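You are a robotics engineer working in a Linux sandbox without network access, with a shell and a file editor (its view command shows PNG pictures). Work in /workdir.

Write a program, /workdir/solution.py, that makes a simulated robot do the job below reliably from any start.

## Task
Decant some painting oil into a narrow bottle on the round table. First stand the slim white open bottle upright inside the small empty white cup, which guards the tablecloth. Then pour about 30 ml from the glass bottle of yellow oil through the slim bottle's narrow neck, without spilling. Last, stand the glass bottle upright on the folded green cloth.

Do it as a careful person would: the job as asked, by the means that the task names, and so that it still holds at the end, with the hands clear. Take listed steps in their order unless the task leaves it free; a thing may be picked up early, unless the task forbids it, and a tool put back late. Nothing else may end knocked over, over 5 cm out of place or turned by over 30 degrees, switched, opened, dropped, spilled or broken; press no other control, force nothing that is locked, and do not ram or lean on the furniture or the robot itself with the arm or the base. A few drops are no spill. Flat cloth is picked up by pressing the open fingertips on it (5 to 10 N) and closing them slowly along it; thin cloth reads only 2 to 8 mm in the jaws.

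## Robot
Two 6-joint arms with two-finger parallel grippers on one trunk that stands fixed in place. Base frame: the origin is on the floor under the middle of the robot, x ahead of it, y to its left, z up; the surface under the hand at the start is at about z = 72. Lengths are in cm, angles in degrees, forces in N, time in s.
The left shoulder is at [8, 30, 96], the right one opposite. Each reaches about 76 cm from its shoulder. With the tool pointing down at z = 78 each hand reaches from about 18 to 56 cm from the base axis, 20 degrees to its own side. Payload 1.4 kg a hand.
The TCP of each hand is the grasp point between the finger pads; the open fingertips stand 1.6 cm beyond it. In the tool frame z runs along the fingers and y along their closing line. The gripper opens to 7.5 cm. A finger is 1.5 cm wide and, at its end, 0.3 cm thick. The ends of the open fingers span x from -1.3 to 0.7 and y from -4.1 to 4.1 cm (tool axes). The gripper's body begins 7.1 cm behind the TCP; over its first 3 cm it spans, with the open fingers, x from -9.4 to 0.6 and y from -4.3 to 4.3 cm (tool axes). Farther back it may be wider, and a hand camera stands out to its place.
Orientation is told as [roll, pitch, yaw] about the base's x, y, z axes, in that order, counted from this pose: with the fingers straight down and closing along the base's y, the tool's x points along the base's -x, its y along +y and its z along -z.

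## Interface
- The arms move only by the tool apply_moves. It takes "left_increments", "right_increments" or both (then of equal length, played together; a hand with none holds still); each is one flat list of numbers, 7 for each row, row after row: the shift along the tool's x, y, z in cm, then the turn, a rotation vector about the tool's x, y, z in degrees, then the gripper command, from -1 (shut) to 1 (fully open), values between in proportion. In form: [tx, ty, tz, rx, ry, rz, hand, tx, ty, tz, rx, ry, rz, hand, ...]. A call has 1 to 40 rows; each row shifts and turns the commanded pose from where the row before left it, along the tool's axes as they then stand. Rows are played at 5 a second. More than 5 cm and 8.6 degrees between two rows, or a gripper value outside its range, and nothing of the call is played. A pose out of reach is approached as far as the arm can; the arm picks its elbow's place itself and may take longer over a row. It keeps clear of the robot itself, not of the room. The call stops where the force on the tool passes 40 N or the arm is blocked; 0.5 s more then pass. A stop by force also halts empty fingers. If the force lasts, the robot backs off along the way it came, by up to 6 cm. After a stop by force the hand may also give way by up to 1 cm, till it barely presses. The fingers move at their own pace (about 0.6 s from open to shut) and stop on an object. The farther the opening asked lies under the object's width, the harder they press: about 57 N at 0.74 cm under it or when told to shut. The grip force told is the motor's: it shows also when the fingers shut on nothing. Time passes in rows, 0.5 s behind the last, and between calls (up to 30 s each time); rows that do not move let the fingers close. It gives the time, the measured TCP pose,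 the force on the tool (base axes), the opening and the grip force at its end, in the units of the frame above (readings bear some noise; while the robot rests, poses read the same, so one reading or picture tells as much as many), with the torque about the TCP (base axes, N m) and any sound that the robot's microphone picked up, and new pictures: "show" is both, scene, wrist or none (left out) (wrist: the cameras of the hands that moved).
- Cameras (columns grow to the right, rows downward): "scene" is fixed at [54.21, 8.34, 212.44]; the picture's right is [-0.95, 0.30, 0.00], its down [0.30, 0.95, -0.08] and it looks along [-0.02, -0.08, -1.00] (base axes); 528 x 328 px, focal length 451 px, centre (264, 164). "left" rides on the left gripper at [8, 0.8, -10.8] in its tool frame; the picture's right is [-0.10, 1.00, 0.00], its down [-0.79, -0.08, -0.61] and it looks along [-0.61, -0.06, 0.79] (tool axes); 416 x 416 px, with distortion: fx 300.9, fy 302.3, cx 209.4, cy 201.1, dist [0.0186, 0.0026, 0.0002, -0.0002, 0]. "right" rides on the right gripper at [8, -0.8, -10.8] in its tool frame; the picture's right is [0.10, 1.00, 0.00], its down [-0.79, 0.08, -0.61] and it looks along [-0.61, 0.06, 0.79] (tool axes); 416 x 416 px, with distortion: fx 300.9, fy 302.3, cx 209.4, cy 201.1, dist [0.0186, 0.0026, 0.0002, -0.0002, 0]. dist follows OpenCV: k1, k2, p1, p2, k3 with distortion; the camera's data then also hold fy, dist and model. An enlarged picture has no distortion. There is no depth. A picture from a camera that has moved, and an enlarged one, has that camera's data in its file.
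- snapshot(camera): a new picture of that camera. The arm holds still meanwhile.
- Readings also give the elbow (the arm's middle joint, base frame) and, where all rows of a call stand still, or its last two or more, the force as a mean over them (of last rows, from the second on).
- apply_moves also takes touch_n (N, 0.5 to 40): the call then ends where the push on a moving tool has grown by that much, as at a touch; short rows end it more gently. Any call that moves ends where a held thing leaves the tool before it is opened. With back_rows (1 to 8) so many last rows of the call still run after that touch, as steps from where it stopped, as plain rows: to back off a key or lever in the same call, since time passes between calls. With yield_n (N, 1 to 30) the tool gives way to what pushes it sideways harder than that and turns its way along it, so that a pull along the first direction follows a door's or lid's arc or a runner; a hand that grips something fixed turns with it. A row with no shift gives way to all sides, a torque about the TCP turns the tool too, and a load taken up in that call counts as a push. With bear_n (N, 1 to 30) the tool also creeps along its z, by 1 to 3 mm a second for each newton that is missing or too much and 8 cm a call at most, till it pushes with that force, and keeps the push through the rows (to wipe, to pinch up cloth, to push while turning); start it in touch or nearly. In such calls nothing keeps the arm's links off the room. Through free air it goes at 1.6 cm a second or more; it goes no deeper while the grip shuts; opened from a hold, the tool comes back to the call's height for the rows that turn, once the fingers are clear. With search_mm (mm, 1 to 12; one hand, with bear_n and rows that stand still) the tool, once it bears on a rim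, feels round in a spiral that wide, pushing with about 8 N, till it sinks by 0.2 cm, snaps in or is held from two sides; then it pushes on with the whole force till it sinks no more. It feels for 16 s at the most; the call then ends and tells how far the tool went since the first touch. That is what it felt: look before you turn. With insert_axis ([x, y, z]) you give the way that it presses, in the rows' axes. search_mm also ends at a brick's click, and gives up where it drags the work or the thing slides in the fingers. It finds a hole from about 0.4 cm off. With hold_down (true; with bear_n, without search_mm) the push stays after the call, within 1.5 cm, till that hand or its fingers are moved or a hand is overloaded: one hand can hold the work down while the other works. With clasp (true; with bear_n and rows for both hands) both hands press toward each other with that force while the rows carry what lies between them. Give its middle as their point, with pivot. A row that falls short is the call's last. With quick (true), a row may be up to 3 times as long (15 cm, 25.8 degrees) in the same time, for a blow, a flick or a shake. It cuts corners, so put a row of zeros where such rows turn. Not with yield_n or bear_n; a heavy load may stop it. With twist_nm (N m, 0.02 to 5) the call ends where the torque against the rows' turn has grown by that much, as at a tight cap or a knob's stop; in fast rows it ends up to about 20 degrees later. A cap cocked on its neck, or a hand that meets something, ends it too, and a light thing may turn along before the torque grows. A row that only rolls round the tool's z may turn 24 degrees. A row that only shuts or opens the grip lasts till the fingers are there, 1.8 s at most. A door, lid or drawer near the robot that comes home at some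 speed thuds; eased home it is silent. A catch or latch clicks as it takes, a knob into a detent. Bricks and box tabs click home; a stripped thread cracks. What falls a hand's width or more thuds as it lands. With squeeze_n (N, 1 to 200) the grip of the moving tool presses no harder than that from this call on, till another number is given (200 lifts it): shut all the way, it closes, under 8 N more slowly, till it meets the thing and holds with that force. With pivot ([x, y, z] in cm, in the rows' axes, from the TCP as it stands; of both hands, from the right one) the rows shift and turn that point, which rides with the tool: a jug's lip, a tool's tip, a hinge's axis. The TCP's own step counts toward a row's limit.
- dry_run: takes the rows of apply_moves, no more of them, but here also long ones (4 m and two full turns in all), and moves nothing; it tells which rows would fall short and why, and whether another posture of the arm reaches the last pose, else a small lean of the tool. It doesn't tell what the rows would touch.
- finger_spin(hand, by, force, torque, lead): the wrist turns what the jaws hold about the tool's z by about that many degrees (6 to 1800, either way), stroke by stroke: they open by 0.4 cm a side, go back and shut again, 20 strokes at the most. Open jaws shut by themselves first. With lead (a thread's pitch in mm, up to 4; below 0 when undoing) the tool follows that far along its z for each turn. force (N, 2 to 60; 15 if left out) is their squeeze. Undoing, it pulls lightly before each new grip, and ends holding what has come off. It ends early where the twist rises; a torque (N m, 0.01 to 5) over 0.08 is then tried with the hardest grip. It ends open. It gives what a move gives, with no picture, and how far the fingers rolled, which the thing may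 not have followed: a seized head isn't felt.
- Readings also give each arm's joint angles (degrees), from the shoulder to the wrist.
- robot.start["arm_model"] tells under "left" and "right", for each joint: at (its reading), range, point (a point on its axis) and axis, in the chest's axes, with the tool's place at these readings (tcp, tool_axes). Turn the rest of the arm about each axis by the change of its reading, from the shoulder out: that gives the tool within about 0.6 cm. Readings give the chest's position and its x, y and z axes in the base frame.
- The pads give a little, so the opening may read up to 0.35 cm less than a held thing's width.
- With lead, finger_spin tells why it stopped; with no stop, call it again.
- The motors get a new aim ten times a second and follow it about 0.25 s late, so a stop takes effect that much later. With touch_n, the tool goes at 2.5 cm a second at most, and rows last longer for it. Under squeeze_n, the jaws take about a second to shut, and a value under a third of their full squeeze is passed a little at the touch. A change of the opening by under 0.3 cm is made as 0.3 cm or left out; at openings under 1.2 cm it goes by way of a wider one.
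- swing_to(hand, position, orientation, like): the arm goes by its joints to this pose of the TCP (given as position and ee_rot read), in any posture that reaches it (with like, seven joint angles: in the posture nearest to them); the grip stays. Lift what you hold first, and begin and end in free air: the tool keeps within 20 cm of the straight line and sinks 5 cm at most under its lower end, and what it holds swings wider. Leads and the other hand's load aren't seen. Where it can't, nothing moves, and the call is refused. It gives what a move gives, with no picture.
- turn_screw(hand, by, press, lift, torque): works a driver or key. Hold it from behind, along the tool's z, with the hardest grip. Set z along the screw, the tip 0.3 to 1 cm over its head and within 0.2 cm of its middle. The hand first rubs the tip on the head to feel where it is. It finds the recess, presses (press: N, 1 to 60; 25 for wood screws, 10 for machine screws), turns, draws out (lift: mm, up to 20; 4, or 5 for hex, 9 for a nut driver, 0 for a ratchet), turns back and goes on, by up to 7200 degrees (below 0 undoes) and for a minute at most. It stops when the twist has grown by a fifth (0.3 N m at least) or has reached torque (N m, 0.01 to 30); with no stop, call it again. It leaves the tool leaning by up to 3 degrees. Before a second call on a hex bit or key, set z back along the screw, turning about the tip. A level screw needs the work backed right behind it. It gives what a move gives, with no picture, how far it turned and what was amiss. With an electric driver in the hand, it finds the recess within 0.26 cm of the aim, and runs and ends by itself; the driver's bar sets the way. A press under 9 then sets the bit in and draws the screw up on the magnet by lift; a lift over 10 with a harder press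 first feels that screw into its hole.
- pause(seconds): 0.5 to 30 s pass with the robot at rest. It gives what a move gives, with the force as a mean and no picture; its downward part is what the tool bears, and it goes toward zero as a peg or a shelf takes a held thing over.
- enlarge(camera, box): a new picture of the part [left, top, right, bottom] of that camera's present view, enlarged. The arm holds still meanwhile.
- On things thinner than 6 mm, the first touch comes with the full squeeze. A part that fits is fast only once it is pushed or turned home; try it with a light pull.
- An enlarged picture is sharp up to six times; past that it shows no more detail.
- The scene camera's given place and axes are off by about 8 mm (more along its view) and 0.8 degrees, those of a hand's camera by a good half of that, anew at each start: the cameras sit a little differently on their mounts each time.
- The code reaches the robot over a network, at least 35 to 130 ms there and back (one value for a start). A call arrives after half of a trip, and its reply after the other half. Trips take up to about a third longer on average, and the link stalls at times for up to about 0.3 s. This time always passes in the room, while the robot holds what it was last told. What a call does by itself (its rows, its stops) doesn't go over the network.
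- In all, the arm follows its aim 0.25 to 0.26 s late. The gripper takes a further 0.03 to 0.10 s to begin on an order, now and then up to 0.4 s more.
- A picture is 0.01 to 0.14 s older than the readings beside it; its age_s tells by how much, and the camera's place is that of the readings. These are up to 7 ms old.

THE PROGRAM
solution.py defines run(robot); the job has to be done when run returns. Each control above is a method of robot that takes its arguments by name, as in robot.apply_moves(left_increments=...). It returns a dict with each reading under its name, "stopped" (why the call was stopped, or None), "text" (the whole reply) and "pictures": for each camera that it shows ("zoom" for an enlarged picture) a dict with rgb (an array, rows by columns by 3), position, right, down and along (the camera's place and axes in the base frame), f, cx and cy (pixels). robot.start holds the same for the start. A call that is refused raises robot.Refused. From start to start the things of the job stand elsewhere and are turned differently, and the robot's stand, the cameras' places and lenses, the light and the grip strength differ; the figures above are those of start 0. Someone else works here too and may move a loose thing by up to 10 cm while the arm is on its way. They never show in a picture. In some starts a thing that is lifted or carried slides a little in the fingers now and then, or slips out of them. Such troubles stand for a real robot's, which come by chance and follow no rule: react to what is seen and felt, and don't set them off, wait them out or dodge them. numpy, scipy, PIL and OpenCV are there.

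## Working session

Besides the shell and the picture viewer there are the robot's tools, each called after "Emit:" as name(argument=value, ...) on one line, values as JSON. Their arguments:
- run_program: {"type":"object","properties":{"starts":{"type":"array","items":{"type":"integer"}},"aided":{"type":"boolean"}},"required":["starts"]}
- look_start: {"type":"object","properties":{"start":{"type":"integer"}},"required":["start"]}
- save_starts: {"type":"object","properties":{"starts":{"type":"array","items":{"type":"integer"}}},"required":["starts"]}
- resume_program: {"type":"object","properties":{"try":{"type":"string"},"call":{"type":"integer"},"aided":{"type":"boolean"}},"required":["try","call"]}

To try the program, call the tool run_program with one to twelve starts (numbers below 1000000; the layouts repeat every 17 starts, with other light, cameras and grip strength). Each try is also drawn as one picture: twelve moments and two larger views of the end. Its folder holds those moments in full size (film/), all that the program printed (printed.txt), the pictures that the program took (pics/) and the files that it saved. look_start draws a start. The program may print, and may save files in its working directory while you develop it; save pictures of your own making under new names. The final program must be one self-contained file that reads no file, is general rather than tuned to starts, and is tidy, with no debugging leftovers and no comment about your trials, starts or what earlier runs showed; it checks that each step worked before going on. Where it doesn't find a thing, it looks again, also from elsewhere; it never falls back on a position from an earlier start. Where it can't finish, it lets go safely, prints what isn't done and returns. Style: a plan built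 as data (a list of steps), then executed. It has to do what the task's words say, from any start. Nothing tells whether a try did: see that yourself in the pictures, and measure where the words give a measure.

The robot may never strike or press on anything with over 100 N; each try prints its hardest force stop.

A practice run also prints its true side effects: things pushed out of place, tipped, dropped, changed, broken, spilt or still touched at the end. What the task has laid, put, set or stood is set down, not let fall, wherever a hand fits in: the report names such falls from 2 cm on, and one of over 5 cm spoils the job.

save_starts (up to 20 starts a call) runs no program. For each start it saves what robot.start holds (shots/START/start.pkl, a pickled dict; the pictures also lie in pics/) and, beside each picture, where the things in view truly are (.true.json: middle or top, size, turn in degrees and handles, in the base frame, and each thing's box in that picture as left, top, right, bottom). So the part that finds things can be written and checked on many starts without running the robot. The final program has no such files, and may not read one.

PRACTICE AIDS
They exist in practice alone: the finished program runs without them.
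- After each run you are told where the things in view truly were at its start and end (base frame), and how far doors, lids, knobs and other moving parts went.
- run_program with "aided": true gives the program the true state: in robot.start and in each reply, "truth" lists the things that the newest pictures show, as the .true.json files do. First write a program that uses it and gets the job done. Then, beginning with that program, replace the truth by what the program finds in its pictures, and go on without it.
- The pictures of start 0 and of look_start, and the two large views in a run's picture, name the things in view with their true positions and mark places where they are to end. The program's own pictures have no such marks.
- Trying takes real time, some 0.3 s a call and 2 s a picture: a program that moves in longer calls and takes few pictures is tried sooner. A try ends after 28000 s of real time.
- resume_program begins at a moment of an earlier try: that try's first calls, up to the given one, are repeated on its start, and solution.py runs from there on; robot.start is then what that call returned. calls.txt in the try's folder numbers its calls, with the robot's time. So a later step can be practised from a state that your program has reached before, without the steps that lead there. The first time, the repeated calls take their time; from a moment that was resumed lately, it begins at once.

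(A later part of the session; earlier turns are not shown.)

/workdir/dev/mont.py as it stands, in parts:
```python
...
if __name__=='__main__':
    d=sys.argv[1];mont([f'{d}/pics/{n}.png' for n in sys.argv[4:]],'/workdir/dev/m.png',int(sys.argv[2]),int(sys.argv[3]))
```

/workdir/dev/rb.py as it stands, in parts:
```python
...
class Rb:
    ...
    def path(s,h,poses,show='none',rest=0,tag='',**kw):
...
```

Emit:
run_program(starts=[256,257,259,261,262,263,265,266,267,271,272,273])

```text
start 256: the program ran to its end; ended at 263 s after 185 calls; force stops 0; side effects: none; picture: runs/052_start256/film.png
truly, at the start (base frame, cm): empty varnish bottle middle [61.9, 24.3, 79.5], turned 75.0 degrees; mixing cup top [56.1, 16.1, 72.4], turned 48.0 degrees; linseed oil bottle middle [40.6, -0.8, 79.1], turned -131.0 degrees; folded cleaning cloth middle [53.7, -14.2, 73.0], turned -89.0 degrees; water tub middle [50.3, -41.3, 78.2], turned -153.0 degrees; mixing cup middle [56.1, 16.1, 75.5], turned 48.0 degrees; paint tube middle [65.2, -30.9, 72.7], turned 130.0 degrees; paint tube middle [66.8, -32.6, 72.7], turned 130.0 degrees; tube cap middle [68.8, -27.8, 73.1], turned 130.0 degrees; white bottle cap middle [33.9, 1.4, 73.1], turned -135.0 degrees; paint tube middle [68.4, -34.3, 72.7], turned 130.0 degrees; narrow white paintbrush middle [72.8, 28.8, 79.2], turned -157.0 degrees; tube cap middle [70.4, -29.6, 73.1], turned 130.0 degrees; paint tube middle [69.7, -36.3, 72.7], turned 130.0 degrees; tube cap middle [72.0, -31.3, 73.1], turned 130.0 degrees; red brush pot middle [73.8, 30.3, 77.0], turned -135.0 degrees
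truly, at the end (base frame, cm): empty varnish bottle middle [56.4, 16.0, 79.9], turned 64.0 degrees; mixing cup top [56.1, 16.1, 72.4], turned 48.0 degrees; linseed oil bottle middle [54.2, -13.0, 81.2], turned -149.0 degrees; folded cleaning cloth middle [53.7, -14.2, 73.0], turned -89.0 degrees; water tub middle [50.3, -41.3, 78.2], turned -153.0 degrees; mixing cup middle [56.1, 16.1, 75.5], turned 48.0 degrees; white bottle cap middle [33.9, 1.4, 73.1], turned -135.0 degrees; paint tube middle [65.2, -30.9, 72.7], turned 130.0 degrees; paint tube middle [66.8, -32.6, 72.7], turned 130.0 degrees
find the things
pick up the slim bottle
stand the slim bottle in the cup
see that it stands upright
pick up the oil bottle
pour 30 ml into the slim bottle
setback: the oil bottle's collar is not where it was expected
free the hands after a setback
see that it stands upright
pour 30 ml into the slim bottle
stand the oil bottle on the cloth
take the hands clear
done, with about 31 ml poured

start 257: the program ran to its end; ended at 210 s after 168 calls; force stops 0; side effects: none; picture: runs/052_start257/film.png
truly, at the start (base frame, cm): empty varnish bottle middle [65.5, 11.4, 79.5], turned -148.0 degrees; mixing cup top [55.9, 3.5, 72.4], turned -154.0 degrees; linseed oil bottle middle [45.0, -7.1, 79.1], turned 20.0 degrees; folded cleaning cloth middle [60.5, -17.3, 73.0], turned 85.0 degrees; water tub middle [50.3, -48.4, 78.2], turned -153.0 degrees; white bottle cap middle [33.9, -5.7, 73.1], turned -135.0 degrees; paint tube middle [65.2, -37.9, 72.7], turned 130.0 degrees; paint tube middle [66.8, -39.7, 72.7], turned 130.0 degrees; tube cap middle [68.8, -34.9, 73.1], turned 130.0 degrees; mixing cup middle [55.9, 3.5, 75.5], turned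 -154.0 degrees; paint tube middle [68.4, -41.4, 72.7], turned 130.0 degrees; tube cap middle [70.4, -36.7, 73.1], turned 130.0 degrees; narrow white paintbrush middle [72.8, 21.7, 79.2], turned -157.0 degrees; paint tube middle [69.7, -43.4, 72.7], turned 130.0 degrees; red brush pot middle [73.8, 23.2, 77.0], turned -135.0 degrees; tube cap middle [72.0, -38.4, 73.1], turned 130.0 degrees
truly, at the end (base frame, cm): empty varnish bottle middle [56.2, 3.2, 79.9], turned -159.0 degrees; mixing cup top [55.9, 3.5, 72.4], turned -154.0 degrees; linseed oil bottle middle [59.7, -15.4, 81.2], turned 2.0 degrees; folded cleaning cloth middle [60.5, -17.3, 73.0], turned 85.0 degrees; water tub middle [50.3, -48.4, 78.2], turned -153.0 degrees; white bottle cap middle [33.9, -5.7, 73.1], turned -135.0 degrees; paint tube middle [65.2, -37.9, 72.7], turned 130.0 degrees
find the things
pick up the slim bottle
stand the slim bottle in the cup
see that it stands upright
pick up the oil bottle
pour 30 ml into the slim bottle
stand the oil bottle on the cloth
take the hands clear
done, with about 31 ml poured

start 259: the program ran to its end; ended at 207 s after 143 calls; force stops 0; side effects: none; picture: runs/052_start259/film.png
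truly, at the start (base frame, cm): empty varnish bottle middle [72.7, 11.5, 79.5], turned 6.0 degrees; mixing cup top [64.6, 1.1, 72.4], turned 15.0 degrees; linseed oil bottle middle [43.8, -13.4, 79.1], turned 117.0 degrees; folded cleaning cloth middle [60.4, -20.9, 73.0], turned -155.0 degrees; water tub middle [57.4, -48.4, 78.2], turned -153.0 degrees; white bottle cap middle [41.0, -5.7, 73.1], turned -135.0 degrees; paint tube middle [72.3, -37.9, 72.7], turned 130.0 degrees; paint tube middle [73.9, -39.7, 72.7], turned 130.0 degrees; paint tube middle [75.4, -41.4, 72.7], turned 130.0 degrees; mixing cup middle [64.6, 1.1, 75.5], turned 15.0 degrees; narrow white paintbrush middle [79.8, 21.7, 79.2], turned -157.0 degrees; paint tube middle [76.8, -43.4, 72.7], turned 130.0 degrees; red brush pot middle [80.9, 23.2, 77.0], turned -135.0 degrees; wide orange flat paintbrush middle [83.1, 28.8, 83.9], turned -107.0 degrees; paint tube middle [78.5, -45.0, 72.7], turned 130.0 degrees
truly, at the end (base frame, cm): empty varnish bottle middle [64.7, 1.0, 79.9], turned -3.0 degrees; mixing cup top [64.6, 1.1, 72.4], turned 15.0 degrees; linseed oil bottle middle [60.4, -19.8, 81.2], turned 103.0 degrees; folded cleaning cloth middle [60.4, -20.9, 73.0], turned -155.0 degrees; water tub middle [57.4, -48.4, 78.2], turned -153.0 degrees; white bottle cap middle [41.0, -5.7, 73.1], turned -135.0 degrees
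find the things
pick up the slim bottle
stand the slim bottle in the cup
see that it stands upright
pick up the oil bottle
pour 30 ml into the slim bottle
stand the oil bottle on the cloth
take the hands clear
done, with about 31 ml poured

start 261: the program ran to its end; ended at 215 s after 146 calls; force stops 0; side effects: none; picture: runs/052_start261/film.png
truly, at the start (base frame, cm): empty varnish bottle middle [67.2, 12.4, 79.5], turned -19.0 degrees; mixing cup top [58.0, 6.6, 72.4], turned -45.0 degrees; linseed oil bottle middle [47.0, 4.5, 79.1], turned -176.0 degrees; folded cleaning cloth middle [57.9, -15.9, 73.0], turned -137.0 degrees; water tub middle [53.9, -44.8, 78.2], turned -153.0 degrees; white bottle cap middle [37.5, -2.1, 73.1], turned -135.0 degrees; mixing cup middle [58.0, 6.6, 75.5], turned -45.0 degrees; paint tube middle [68.8, -34.4, 72.7], turned 130.0 degrees; paint tube middle [70.3, -36.1, 72.7], turned 130.0 degrees; tube cap middle [72.4, -31.4, 73.1], turned 130.0 degrees; paint tube middle [71.9, -37.9, 72.7], turned 130.0 degrees; tube cap middle [73.9, -33.1, 73.1], turned 130.0 degrees; paint tube middle [73.2, -39.8, 72.7], turned 130.0 degrees; tube cap middle [75.5, -34.9, 73.1], turned 130.0 degrees; red brush pot middle [77.3, 26.7, 77.0], turned -135.0 degrees; paint tube middle [75.0, -41.4, 72.7], turned 130.0 degrees
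truly, at the end (base frame, cm): empty varnish bottle middle [58.4, 6.7, 79.9], turned -27.0 degrees; mixing cup top [58.0, 6.6, 72.4], turned -45.0 degrees; linseed oil bottle middle [58.3, -14.5, 81.2], turned 160.0 degrees; folded cleaning cloth middle [57.9, -15.9, 73.0], turned -137.0 degrees; water tub middle [53.9, -44.8, 78.2], turned -153.0 degrees; white bottle cap middle [37.5, -2.1, 73.1], turned -135.0 degrees; mixing cup middle [58.0, 6.6, 75.5], turned -45.0 degrees
truly, parts that move: charcoal box tray slides from 0 (shut) to 82 (open) mm: 0 at the start, 0 to 0 on the way, 0 at the end
find the things
pick up the slim bottle
stand the slim bottle in the cup
see that it stands upright
pick up the oil bottle
pour 30 ml into the slim bottle
stand the oil bottle on the cloth
take the hands clear
done, with about 30 ml poured

start 262: the program ran to its end; ended at 204 s after 141 calls; force stops 0; side effects: none; picture: runs/052_start262/film.png
truly, at the start (base frame, cm): empty varnish bottle middle [71.0, 14.0, 79.5], turned 169.0 degrees; mixing cup top [62.6, 9.1, 72.4], turned 121.0 degrees; linseed oil bottle middle [47.7, 4.0, 79.1], turned -103.0 degrees; folded cleaning cloth middle [45.8, -22.3, 73.0], turned -114.0 degrees; water tub middle [53.9, -44.8, 78.2], turned -153.0 degrees; white bottle cap middle [37.5, -2.1, 73.1], turned -135.0 degrees; paint tube middle [68.8, -34.4, 72.7], turned 130.0 degrees; mixing cup middle [62.6, 9.1, 75.5], turned 121.0 degrees; paint tube middle [70.3, -36.1, 72.7], turned 130.0 degrees; tube cap middle [72.4, -31.4, 73.1], turned 130.0 degrees; paint tube middle [71.9, -37.9, 72.7], turned 130.0 degrees; tube cap middle [73.9, -33.1, 73.1], turned 130.0 degrees; narrow white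 paintbrush middle [76.3, 25.2, 79.2], turned -157.0 degrees; paint tube middle [73.2, -39.8, 72.7], turned 130.0 degrees; tube cap middle [75.5, -34.9, 73.1], turned 130.0 degrees; red brush pot middle [77.3, 26.7, 77.0], turned -135.0 degrees
truly, at the end (base frame, cm): empty varnish bottle middle [63.1, 9.1, 79.9], turned 162.0 degrees; mixing cup top [62.7, 9.1, 72.4], turned 121.0 degrees; linseed oil bottle middle [46.4, -21.1, 81.2], turned -135.0 degrees; folded cleaning cloth middle [45.8, -22.3, 73.0], turned -114.0 degrees; water tub middle [53.9, -44.8, 78.2], turned -153.0 degrees; white bottle cap middle [37.5, -2.1, 73.1], turned -135.0 degrees
find the things
pick up the slim bottle
stand the slim bottle in the cup
see that it stands upright
pick up the oil bottle
pour 30 ml into the slim bottle
stand the oil bottle on the cloth
take the hands clear
done, with about 32 ml poured

start 263: the program ran to its end; ended at 278 s after 186 calls; force stops 0; side effects: none; picture: runs/052_start263/film.png
truly, at the start (base frame, cm): empty varnish bottle middle [69.3, 7.9, 79.5], turned 149.0 degrees; mixing cup top [58.1, 9.7, 72.4], turned 16.0 degrees; linseed oil bottle middle [51.1, 1.5, 79.1], turned 145.0 degrees; folded cleaning cloth middle [48.6, -22.4, 73.0], turned -66.0 degrees; water tub middle [53.9, -44.8, 78.2], turned -153.0 degrees; mixing cup middle [58.1, 9.7, 75.5], turned 16.0 degrees; white bottle cap middle [37.5, -2.1, 73.1], turned -135.0 degrees; paint tube middle [68.8, -34.4, 72.7], turned 130.0 degrees; paint tube middle [70.3, -36.1, 72.7], turned 130.0 degrees; tube cap middle [72.4, -31.4, 73.1], turned 130.0 degrees; paint tube middle [71.9, -37.9, 72.7], turned 130.0 degrees; tube cap middle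 [73.9, -33.1, 73.1], turned 130.0 degrees; narrow white paintbrush middle [76.3, 25.2, 79.2], turned -157.0 degrees; paint tube middle [73.2, -39.8, 72.7], turned 130.0 degrees; tube cap middle [75.5, -34.9, 73.1], turned 130.0 degrees; red brush pot middle [77.3, 26.7, 77.0], turned -135.0 degrees
truly, at the end (base frame, cm): empty varnish bottle middle [58.1, 9.5, 79.9], turned 159.0 degrees; mixing cup top [58.1, 9.7, 72.4], turned 16.0 degrees; linseed oil bottle middle [49.5, -21.4, 81.2], turned 123.0 degrees; folded cleaning cloth middle [48.6, -22.4, 73.0], turned -66.0 degrees; water tub middle [53.9, -44.8, 78.2], turned -153.0 degrees; white bottle cap middle [37.5, -2.1, 73.1], turned -135.0 degrees; mixing cup middle [58.1, 9.7, 75.5], turned 16.0 degrees
truly, parts that move: charcoal box tray slides from 0 (shut) to 82 (open) mm: 0 at the start, 0 to 0 on the way, 0 at the end; white box lid turns from 0 (shut) to 170 (open) degrees: -0 at the start, -0 to -0 on the way, -0 at the end
find the things
pick up the slim bottle
setback: the slim bottle slipped out
free the hands after a setback
find the things
pick up the slim bottle
stand the slim bottle in the cup
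see that it stands upright
pick up the oil bottle
pour 30 ml into the slim bottle
stand the oil bottle on the cloth
take the hands clear
done, with about 27 ml poured

start 265: the program ran to its end; ended at 200 s after 141 calls; force stops 0; side effects: none; picture: runs/052_start265/film.png
truly, at the start (base frame, cm): empty varnish bottle middle [64.2, 6.5, 79.5], turned -136.0 degrees; mixing cup top [61.1, 17.5, 72.4], turned 125.0 degrees; linseed oil bottle middle [45.4, 2.7, 79.1], turned -47.0 degrees; folded cleaning cloth middle [62.2, -19.8, 73.0], turned 130.0 degrees; water tub middle [53.9, -44.8, 78.2], turned -153.0 degrees; mixing cup middle [61.1, 17.5, 75.5], turned 125.0 degrees; white bottle cap middle [37.5, -2.1, 73.1], turned -135.0 degrees; paint tube middle [68.8, -34.4, 72.7], turned 130.0 degrees; paint tube middle [70.3, -36.1, 72.7], turned 130.0 degrees; tube cap middle [72.4, -31.4, 73.1], turned 130.0 degrees; paint tube middle [71.9, -37.9, 72.7], turned 130.0 degrees; narrow white paintbrush middle [76.3, 25.2, 79.2], turned -157.0 degrees; paint tube middle [73.2, -39.8, 72.7], turned 130.0 degrees; red brush pot middle [77.3, 26.7, 77.0], turned -135.0 degrees; wide orange flat paintbrush middle [79.6, 32.3, 83.9], turned -107.0 degrees; wide white paintbrush middle [79.3, 25.3, 79.3], turned -138.0 degrees
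truly, at the end (base frame, cm): empty varnish bottle middle [59.6, 15.7, 79.9], turned -126.0 degrees; mixing cup top [59.2, 16.0, 72.4], turned 123.0 degrees; linseed oil bottle middle [61.5, -19.2, 81.2], turned -73.0 degrees; folded cleaning cloth middle [62.2, -19.8, 73.0], turned 130.0 degrees; water tub middle [53.9, -44.8, 78.2], turned -153.0 degrees; mixing cup middle [59.2, 16.0, 75.5], turned 123.0 degrees; white bottle cap middle [37.5, -2.1, 73.1], turned -135.0 degrees
find the things
pick up the slim bottle
stand the slim bottle in the cup
see that it stands upright
pick up the oil bottle
pour 30 ml into the slim bottle
stand the oil bottle on the cloth
take the hands clear
done, with about 27 ml poured

start 266: the program ran to its end; ended at 219 s after 151 calls; force stops 0; side effects: none; picture: runs/052_start266/film.png
truly, at the start (base frame, cm): empty varnish bottle middle [70.5, 8.6, 79.5], turned -90.0 degrees; mixing cup top [58.3, 5.7, 72.4], turned -159.0 degrees; linseed oil bottle middle [46.5, -7.6, 79.1], turned 129.0 degrees; folded cleaning cloth middle [62.4, -20.7, 73.0], turned -68.0 degrees; white bottle cap middle [37.5, -9.2, 73.1], turned -135.0 degrees; water tub middle [53.9, -51.9, 78.2], turned -153.0 degrees; mixing cup middle [58.3, 5.7, 75.5], turned -159.0 degrees; paint tube middle [68.8, -41.5, 72.7], turned 130.0 degrees; tube cap middle [72.4, -38.4, 73.1], turned 130.0 degrees; paint tube middle [70.3, -43.2, 72.7], turned 130.0 degrees; tube cap middle [73.9, -40.2, 73.1], turned 130.0 degrees; paint tube middle [71.9, -45.0, 72.7], turned 130.0 degrees; narrow white paintbrush middle [76.3, 18.2, 79.2], turned -157.0 degrees; tube cap middle [75.5, -41.9, 73.1], turned 130.0 degrees;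 paint tube middle [73.2, -46.9, 72.7], turned 130.0 degrees; wide orange flat paintbrush middle [79.6, 25.2, 83.9], turned -107.0 degrees
truly, at the end (base frame, cm): empty varnish bottle middle [58.5, 5.6, 79.9], turned -86.0 degrees; mixing cup top [58.3, 5.7, 72.4], turned -159.0 degrees; linseed oil bottle middle [62.6, -20.3, 81.2], turned 112.0 degrees; folded cleaning cloth middle [62.4, -20.7, 73.0], turned -68.0 degrees; white bottle cap middle [37.5, -9.2, 73.1], turned -135.0 degrees; water tub middle [53.9, -51.9, 78.2], turned -153.0 degrees
find the things
pick up the slim bottle
stand the slim bottle in the cup
see that it stands upright
pick up the oil bottle
pour 30 ml into the slim bottle
stand the oil bottle on the cloth
take the hands clear
done, with about 28 ml poured

start 267: the program ran to its end; ended at 304 s after 197 calls; force stops 0; side effects: none; picture: runs/052_start267/film.png
truly, at the start (base frame, cm): empty varnish bottle middle [51.2, 6.1, 79.5], turned -133.0 degrees; mixing cup top [55.3, 13.2, 72.4], turned 107.0 degrees; linseed oil bottle middle [41.9, 1.3, 79.1], turned -84.0 degrees; folded cleaning cloth middle [48.6, -15.7, 73.0], turned 100.0 degrees; water tub middle [46.8, -44.8, 78.2], turned -153.0 degrees; mixing cup middle [55.3, 13.2, 75.5], turned 107.0 degrees; paint tube middle [61.7, -34.4, 72.7], turned 130.0 degrees; paint tube middle [63.3, -36.1, 72.7], turned 130.0 degrees; tube cap middle [65.3, -31.4, 73.1], turned 130.0 degrees; paint tube middle [64.8, -37.9, 72.7], turned 130.0 degrees; narrow white paintbrush middle [69.2, 25.2, 79.2], turned -157.0 degrees; tube cap middle [66.9, -33.1, 73.1], turned 130.0 degrees; paint tube middle [66.2, -39.8, 72.7], turned 130.0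 degrees; tube cap middle [68.4, -34.9, 73.1], turned 130.0 degrees; red brush pot middle [70.3, 26.7, 77.0], turned -135.0 degrees; white bottle cap middle [30.4, -2.1, 73.1], turned -135.0 degrees
truly, at the end (base frame, cm): empty varnish bottle middle [55.8, 13.0, 79.9], turned -71.0 degrees; mixing cup top [55.3, 13.2, 72.4], turned 107.0 degrees; linseed oil bottle middle [49.8, -15.4, 81.2], turned -100.0 degrees; folded cleaning cloth middle [48.6, -15.7, 73.0], turned 100.0 degrees; water tub middle [46.8, -44.8, 78.2], turned -153.0 degrees; mixing cup middle [55.3, 13.2, 75.5], turned 107.0 degrees; white bottle cap middle [30.4, -2.1, 73.1], turned -135.0 degrees; paint tube middle [61.7, -34.4, 72.7], turned 130.0 degrees; paint tube middle [63.3, -36.1, 72.7], turned 130.0 degrees; tube cap middle [65.3, -31.4, 73.1], turned 130.0 degrees; paint tube middle [64.8, -37.9, 72.7], turned 130.0 degrees; narrow white paintbrush middle [69.2, 25.2, 79.2], turned -157.0 degrees; tube cap middle [66.9, -33.1, 73.1], turned 130.0 degrees; paint tube middle [66.2, -39.8, 72.7], turned 130.0 degrees
truly, parts that move: charcoal box tray slides from 0 (shut) to 82 (open) mm: 0 at the start, 0 to 0 on the way, 0 at the end
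find the things
pick up the slim bottle
set a bottle down to take it anew
pick up the slim bottle
stand the slim bottle in the cup
see that it stands upright
pick up the oil bottle
set a bottle down to take it anew
pick up the oil bottle
pour 30 ml into the slim bottle
stand the oil bottle on the cloth
take the hands clear
done, with about 30 ml poured

start 271: the program ran to its end; ended at 244 s after 159 calls; force stops 0; side effects: none; picture: runs/052_start271/film.png
truly, at the start (base frame, cm): empty varnish bottle middle [60.2, 6.1, 79.5], turned 34.0 degrees; mixing cup top [64.5, 14.3, 72.4], turned 139.0 degrees; linseed oil bottle middle [49.0, 3.5, 79.1], turned -112.0 degrees; folded cleaning cloth middle [54.6, -16.7, 73.0], turned -169.0 degrees; water tub middle [53.9, -44.8, 78.2], turned -153.0 degrees; white bottle cap middle [37.5, -2.1, 73.1], turned -135.0 degrees; mixing cup middle [64.5, 14.3, 75.5], turned 139.0 degrees; paint tube middle [68.8, -34.4, 72.7], turned 130.0 degrees; paint tube middle [70.3, -36.1, 72.7], turned 130.0 degrees; tube cap middle [72.4, -31.4, 73.1], turned 130.0 degrees; paint tube middle [71.9, -37.9, 72.7], turned 130.0 degrees; tube cap middle [73.9, -33.1, 73.1], turned 130.0 degrees; narrow white paintbrush middle [76.3, 25.2, 79.2], turned -157.0 degrees; paint tube middle [73.2, -39.8, 72.7], turned 130.0 degrees; red brush pot middle [77.3, 26.7, 77.0], turned -135.0 degrees; wide orange flat paintbrush middle [79.6, 32.3, 83.9], turned -107.0 degrees
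truly, at the end (base frame, cm): empty varnish bottle middle [62.2, 12.3, 79.9], turned 39.0 degrees; mixing cup top [62.1, 12.5, 72.4], turned 139.0 degrees; linseed oil bottle middle [55.6, -15.0, 81.2], turned -129.0 degrees; folded cleaning cloth middle [54.6, -16.7, 73.0], turned -169.0 degrees; water tub middle [53.9, -44.8, 78.2], turned -153.0 degrees; white bottle cap middle [37.5, -2.1, 73.1], turned -135.0 degrees; mixing cup middle [62.1, 12.5, 75.5], turned 139.0 degrees
truly, parts that move: charcoal box tray slides from 0 (shut) to 82 (open) mm: 0 at the start, 0 to 0 on the way, 0 at the end
find the things
pick up the slim bottle
stand the slim bottle in the cup
see that it stands upright
pick up the oil bottle
setback: the oil bottle slipped out
free the hands after a setback
find the things
see that it stands upright
pick up the oil bottle
pour 30 ml into the slim bottle
stand the oil bottle on the cloth
take the hands clear
done, with about 28 ml poured

start 272: the program ran to its end; ended at 204 s after 141 calls; force stops 0; side effects: none; picture: runs/052_start272/film.png
truly, at the start (base frame, cm): empty varnish bottle middle [68.7, 18.0, 79.5], turned -38.0 degrees; mixing cup top [59.4, 11.3, 72.4], turned -166.0 degrees; linseed oil bottle middle [46.6, 9.3, 79.1], turned 124.0 degrees; folded cleaning cloth middle [54.2, -10.3, 73.0], turned -43.0 degrees; water tub middle [50.3, -41.3, 78.2], turned -153.0 degrees; paint tube middle [65.2, -30.9, 72.7], turned 130.0 degrees; mixing cup middle [59.4, 11.3, 75.5], turned -166.0 degrees; paint tube middle [66.8, -32.6, 72.7], turned 130.0 degrees; white bottle cap middle [33.9, 1.4, 73.1], turned -135.0 degrees; tube cap middle [68.8, -27.8, 73.1], turned 130.0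 degrees; paint tube middle [68.4, -34.3, 72.7], turned 130.0 degrees; narrow white paintbrush middle [72.8, 28.8, 79.2], turned -157.0 degrees; tube cap middle [70.4, -29.6, 73.1], turned 130.0 degrees; paint tube middle [69.7, -36.3, 72.7], turned 130.0 degrees; tube cap middle [72.0, -31.3, 73.1], turned 130.0 degrees; red brush pot middle [73.8, 30.3, 77.0], turned -135.0 degrees
truly, at the end (base frame, cm): empty varnish bottle middle [59.6, 11.2, 79.9], turned -47.0 degrees; mixing cup top [59.4, 11.3, 72.4], turned -166.0 degrees; linseed oil bottle middle [54.2, -9.1, 81.2], turned 106.0 degrees; folded cleaning cloth middle [54.2, -10.3, 73.0], turned -43.0 degrees; water tub middle [50.3, -41.3, 78.2], turned -153.0 degrees; white bottle cap middle [33.9, 1.4, 73.1], turned -135.0 degrees; mixing cup middle [59.4, 11.3, 75.5], turned -166.0 degrees; paint tube middle [65.2, -30.9, 72.7], turned 130.0 degrees; paint tube middle [66.8, -32.6, 72.7], turned 130.0 degrees
truly, parts that move: charcoal box tray slides from 0 (shut) to 82 (open) mm: 0 at the start, 0 to 0 on the way, 0 at the end; white box lid turns from 0 (shut) to 170 (open) degrees: -0 at the start, -0 to -0 on the way, -0 at the end
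find the things
pick up the slim bottle
stand the slim bottle in the cup
see that it stands upright
pick up the oil bottle
pour 30 ml into the slim bottle
stand the oil bottle on the cloth
take the hands clear
done, with about 31 ml poured

start 273: the program ran to its end; ended at 179 s after 132 calls; force stops 0; side effects: none; picture: runs/052_start273/film.png
truly, at the start (base frame, cm): empty varnish bottle middle [61.9, 24.3, 79.5], turned 75.0 degrees; mixing cup top [56.1, 16.1, 72.4], turned 48.0 degrees; linseed oil bottle middle [40.6, -0.8, 79.1], turned -131.0 degrees; folded cleaning cloth middle [53.7, -14.2, 73.0], turned -89.0 degrees; water tub middle [50.3, -41.3, 78.2], turned -153.0 degrees; mixing cup middle [56.1, 16.1, 75.5], turned 48.0 degrees; paint tube middle [65.2, -30.9, 72.7], turned 130.0 degrees; paint tube middle [66.8, -32.6, 72.7], turned 130.0 degrees; tube cap middle [68.8, -27.8, 73.1], turned 130.0 degrees; white bottle cap middle [33.9, 1.4, 73.1], turned -135.0 degrees; paint tube middle [68.4, -34.3, 72.7], turned 130.0 degrees; narrow white paintbrush middle [72.8, 28.8, 79.2], turned -157.0 degrees; tube cap middle [70.4, -29.6, 73.1], turned 130.0 degrees; paint tube middle [69.7, -36.3, 72.7], turned 130.0 degrees; tube cap middle [72.0, -31.3, 73.1], turned 130.0 degrees; red brush pot middle [73.8, 30.3, 77.0], turned -135.0 degrees
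truly, at the end (base frame, cm): empty varnish bottle middle [56.2, 16.0, 79.9], turned 64.0 degrees; mixing cup top [56.1, 16.1, 72.4], turned 48.0 degrees; linseed oil bottle middle [55.0, -15.2, 81.2], turned -154.0 degrees; folded cleaning cloth middle [53.7, -14.2, 73.0], turned -89.0 degrees; water tub middle [50.3, -41.3, 78.2], turned -153.0 degrees; mixing cup middle [56.1, 16.1, 75.5], turned 48.0 degrees; white bottle cap middle [33.9, 1.4, 73.1], turned -135.0 degrees; paint tube middle [65.2, -30.9, 72.7], turned 130.0 degrees; paint tube middle [66.8, -32.6, 72.7], turned 130.0 degrees
find the things
pick up the slim bottle
stand the slim bottle in the cup
see that it stands upright
pick up the oil bottle
pour 30 ml into the slim bottle
stand the oil bottle on the cloth
take the hands clear
done, with about 32 ml poured
```

```bash
cd /workdir; ls runs/052_start256 runs/052_start256/film; ls runs/052_start256/pics | wc -l; cat runs/052_start256/calls.txt | cut -c1-150 | sed -n 45,135p
```

```text
runs/052_start256:
calls.txt
film
film.png
pics
printed.txt
solution.py

runs/052_start256/film:
00_0s.png
01_6s.png
02_28s.png
03_47s.png
04_70s.png
05_89s.png
06_108s.png
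07_137s.png
08_171s.png
09_202s.png
10_236s.png
11_263s.png
194
45 82.7 s apply_moves
46 82.7 s snapshot
47 83.9 s apply_moves
48 86.1 s apply_moves
49 88.8 s apply_moves
50 88.9 s snapshot
51 89.0 s snapshot
52 94.4 s apply_moves
53 94.4 s snapshot
54 96.5 s apply_moves
55 96.5 s snapshot
56 96.9 s snapshot
57 102.7 s apply_moves
58 108.3 s apply_moves
59 108.3 s snapshot
60 110.3 s apply_moves
61 110.4 s snapshot
62 110.8 s enlarge
63 112.7 s apply_moves
64 112.7 s snapshot
65 113.0 s enlarge
66 114.5 s apply_moves
67 114.6 s snapshot
68 114.8 s enlarge
69 116.3 s apply_moves
70 116.3 s snapshot
71 116.6 s enlarge
72 118.0 s apply_moves
73 118.1 s snapshot
74 118.3 s enlarge
75 118.5 s snapshot
76 120.0 s apply_moves
77 120.1 s snapshot
78 120.3 s enlarge
79 121.5 s apply_moves
80 121.6 s snapshot
81 121.7 s enlarge
82 123.0 s apply_moves
83 123.0 s snapshot
84 123.3 s enlarge
85 124.5 s apply_moves
86 124.6 s snapshot
87 124.8 s enlarge
88 126.1 s apply_moves
89 126.1 s snapshot
90 126.3 s enlarge
91 127.5 s apply_moves
92 127.6 s snapshot
93 127.8 s enlarge
94 129.2 s apply_moves
95 129.3 s snapshot
96 129.5 s enlarge
97 130.8 s apply_moves
98 130.8 s snapshot
99 131.4 s enlarge
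100 132.6 s apply_moves
101 132.7 s snapshot
102 133.3 s enlarge
103 134.5 s apply_moves
104 134.6 s snapshot
105 137.4 s apply_moves
106 139.5 s pause
107 139.5 s enlarge
108 141.2 s apply_moves
109 141.2 s snapshot
110 141.4 s enlarge
111 144.0 s apply_moves
112 146.4 s apply_moves
113 151.6 s apply_moves
114 159.1 s apply_moves
115 166.1 s apply_moves
116 170.8 s apply_moves
117 170.8 s snapshot
118 175.7 s apply_moves
119 175.7 s snapshot
120 181.2 s apply_moves
121 181.2 s snapshot
122 183.6 s apply_moves
123 183.7 s snapshot
124 184.0 s snapshot
125 190.8 s apply_moves
126 197.4 s apply_moves
127 197.5 s snapshot
128 198.3 s enlarge
129 200.3 s apply_moves
130 200.4 s snapshot
131 200.7 s enlarge
132 202.3 s apply_moves
133 202.3 s snapshot
134 202.7 s enlarge
135 204.3 s apply_moves
```

View /workdir/runs/052_start256/film.png

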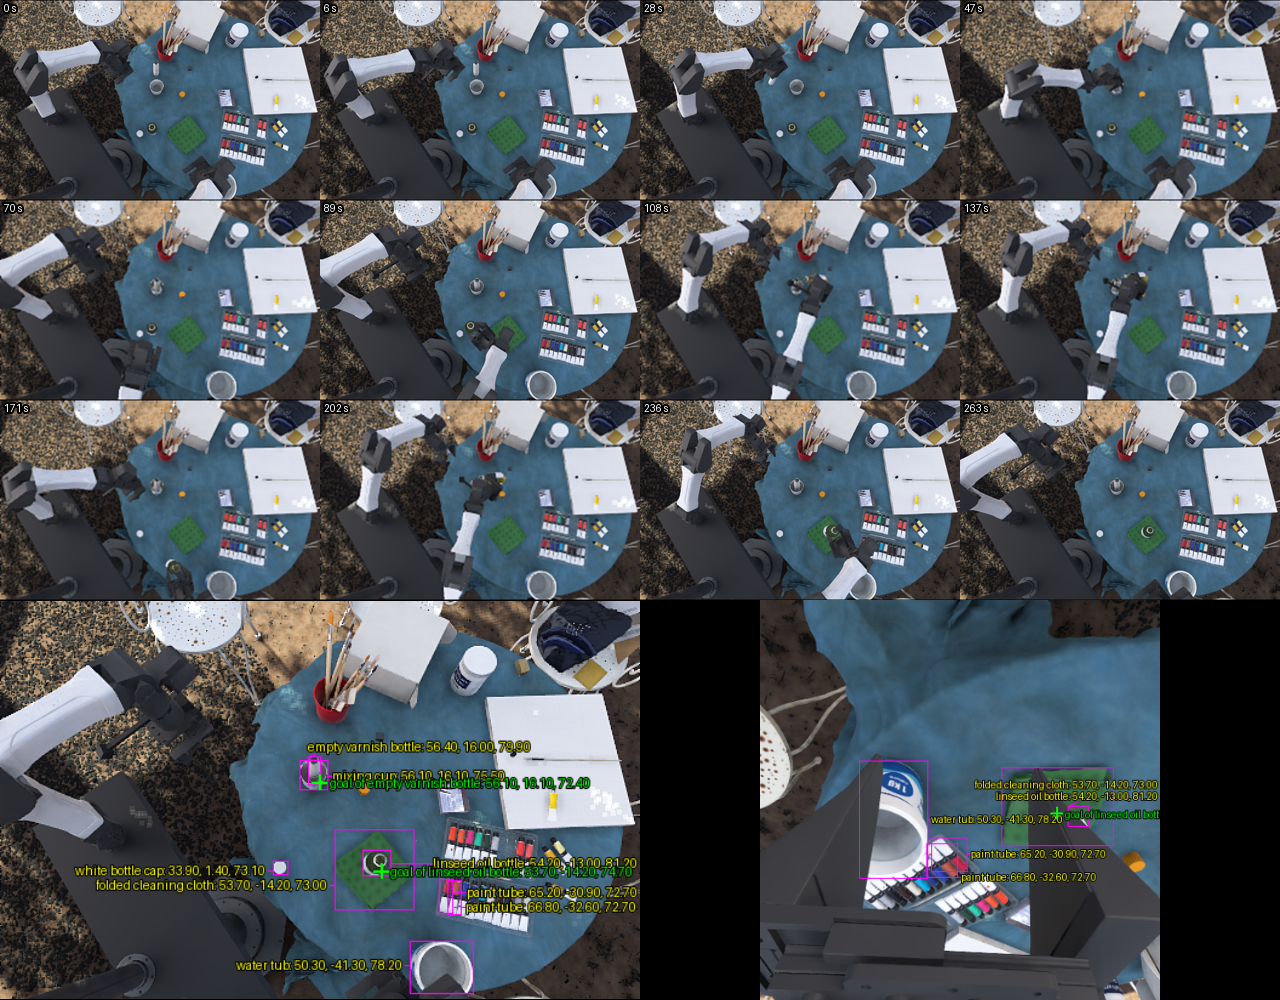

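```bash
cd /workdir; ls runs/052_start256/pics | grep png | sed -n 20,100p | tr '\n' ' '; python - <<'E'
import glob,cv2,numpy as np,os
fs=sorted(glob.glob('/workdir/runs/052_start256/pics/*zoom*.png'))
print(len(fs))
ims=[]
for f in fs:
    im=cv2.resize(cv2.imread(f),(256,256));cv2.putText(im,os.path.basename(f)[:8],(3,16),0,0.55,(0,255,255),1);ims.append(im)
while len(ims)%6: ims.append(np.zeros((256,256,3),np.uint8))
cv2.imwrite('/workdir/dev/m.png',np.vstack([np.hstack(ims[i:i+6]) for i in range(0,len(ims),6)]))
ims=[]
for d in sorted(glob.glob('/workdir/runs/052_*')):
    f=sorted(glob.glob(d+'/film/*.png'))[-1];im=cv2.imread(f);h,w=im.shape[:2]
    im=cv2.resize(im[:, int(w*.27):int(w*.85)],(380,400));cv2.putText(im,d[-3:],(3,20),0,0.7,(0,255,255),2);ims.append(im)
cv2.imwrite('/workdir/dev/m1.png',np.vstack([np.hstack(ims[i:i+4]) for i in range(0,len(ims),4)]))
E
sed -n '/def pour/,/def /p' solution.py
```

```text
055_right.png 057_right.png 062_right.png 063_scene.png 066_left.png 068_left.png 069_left.png 074_right.png 076_right.png 077_zoom.png 079_right.png 080_zoom.png 083_right.png 084_zoom.png 086_right.png 087_zoom.png 089_right.png 090_zoom.png 091_right.png 093_right.png 094_zoom.png 097_right.png 098_zoom.png 100_right.png 101_zoom.png 103_right.png 104_zoom.png 106_right.png 107_zoom.png 109_right.png 110_zoom.png 113_right.png 114_zoom.png 116_right.png 117_zoom.png 119_right.png 120_zoom.png 122_right.png 126_zoom.png 128_right.png 129_zoom.png 139_left.png 141_scene.png 143_left.png 145_left.png 146_left.png 150_right.png 151_zoom.png 153_right.png 154_zoom.png 157_right.png 158_zoom.png 160_right.png 161_zoom.png 163_right.png 164_zoom.png 165_right.png 167_right.png 169_right.png 170_zoom.png 172_right.png 173_zoom.png 175_right.png 176_zoom.png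 179_right.png 180_zoom.png 183_zoom.png 185_right.png 186_zoom.png 188_right.png 189_zoom.png 191_right.png 193_zoom.png 195_scene.png 198_scene.png 199_right.png 206_scene.png 209_right.png 29
    def pour(self):
        self.park(self.left)
        self.watch()
        for _ in range(2):
            pour = Pour(self, self.right, self.left)
            pour.post_watcher()
            self.left.level_by(self.sight(self.left, CUP, 4).seen)
        pour = Pour(self, self.right, self.left)
        pour.approach()
        try:
            pour.run(DOSE - self.poured)
        finally:
            self.poured += pour.poured
            if self.right.held:
                pour.withdraw()

    def check_cloth(self):
```

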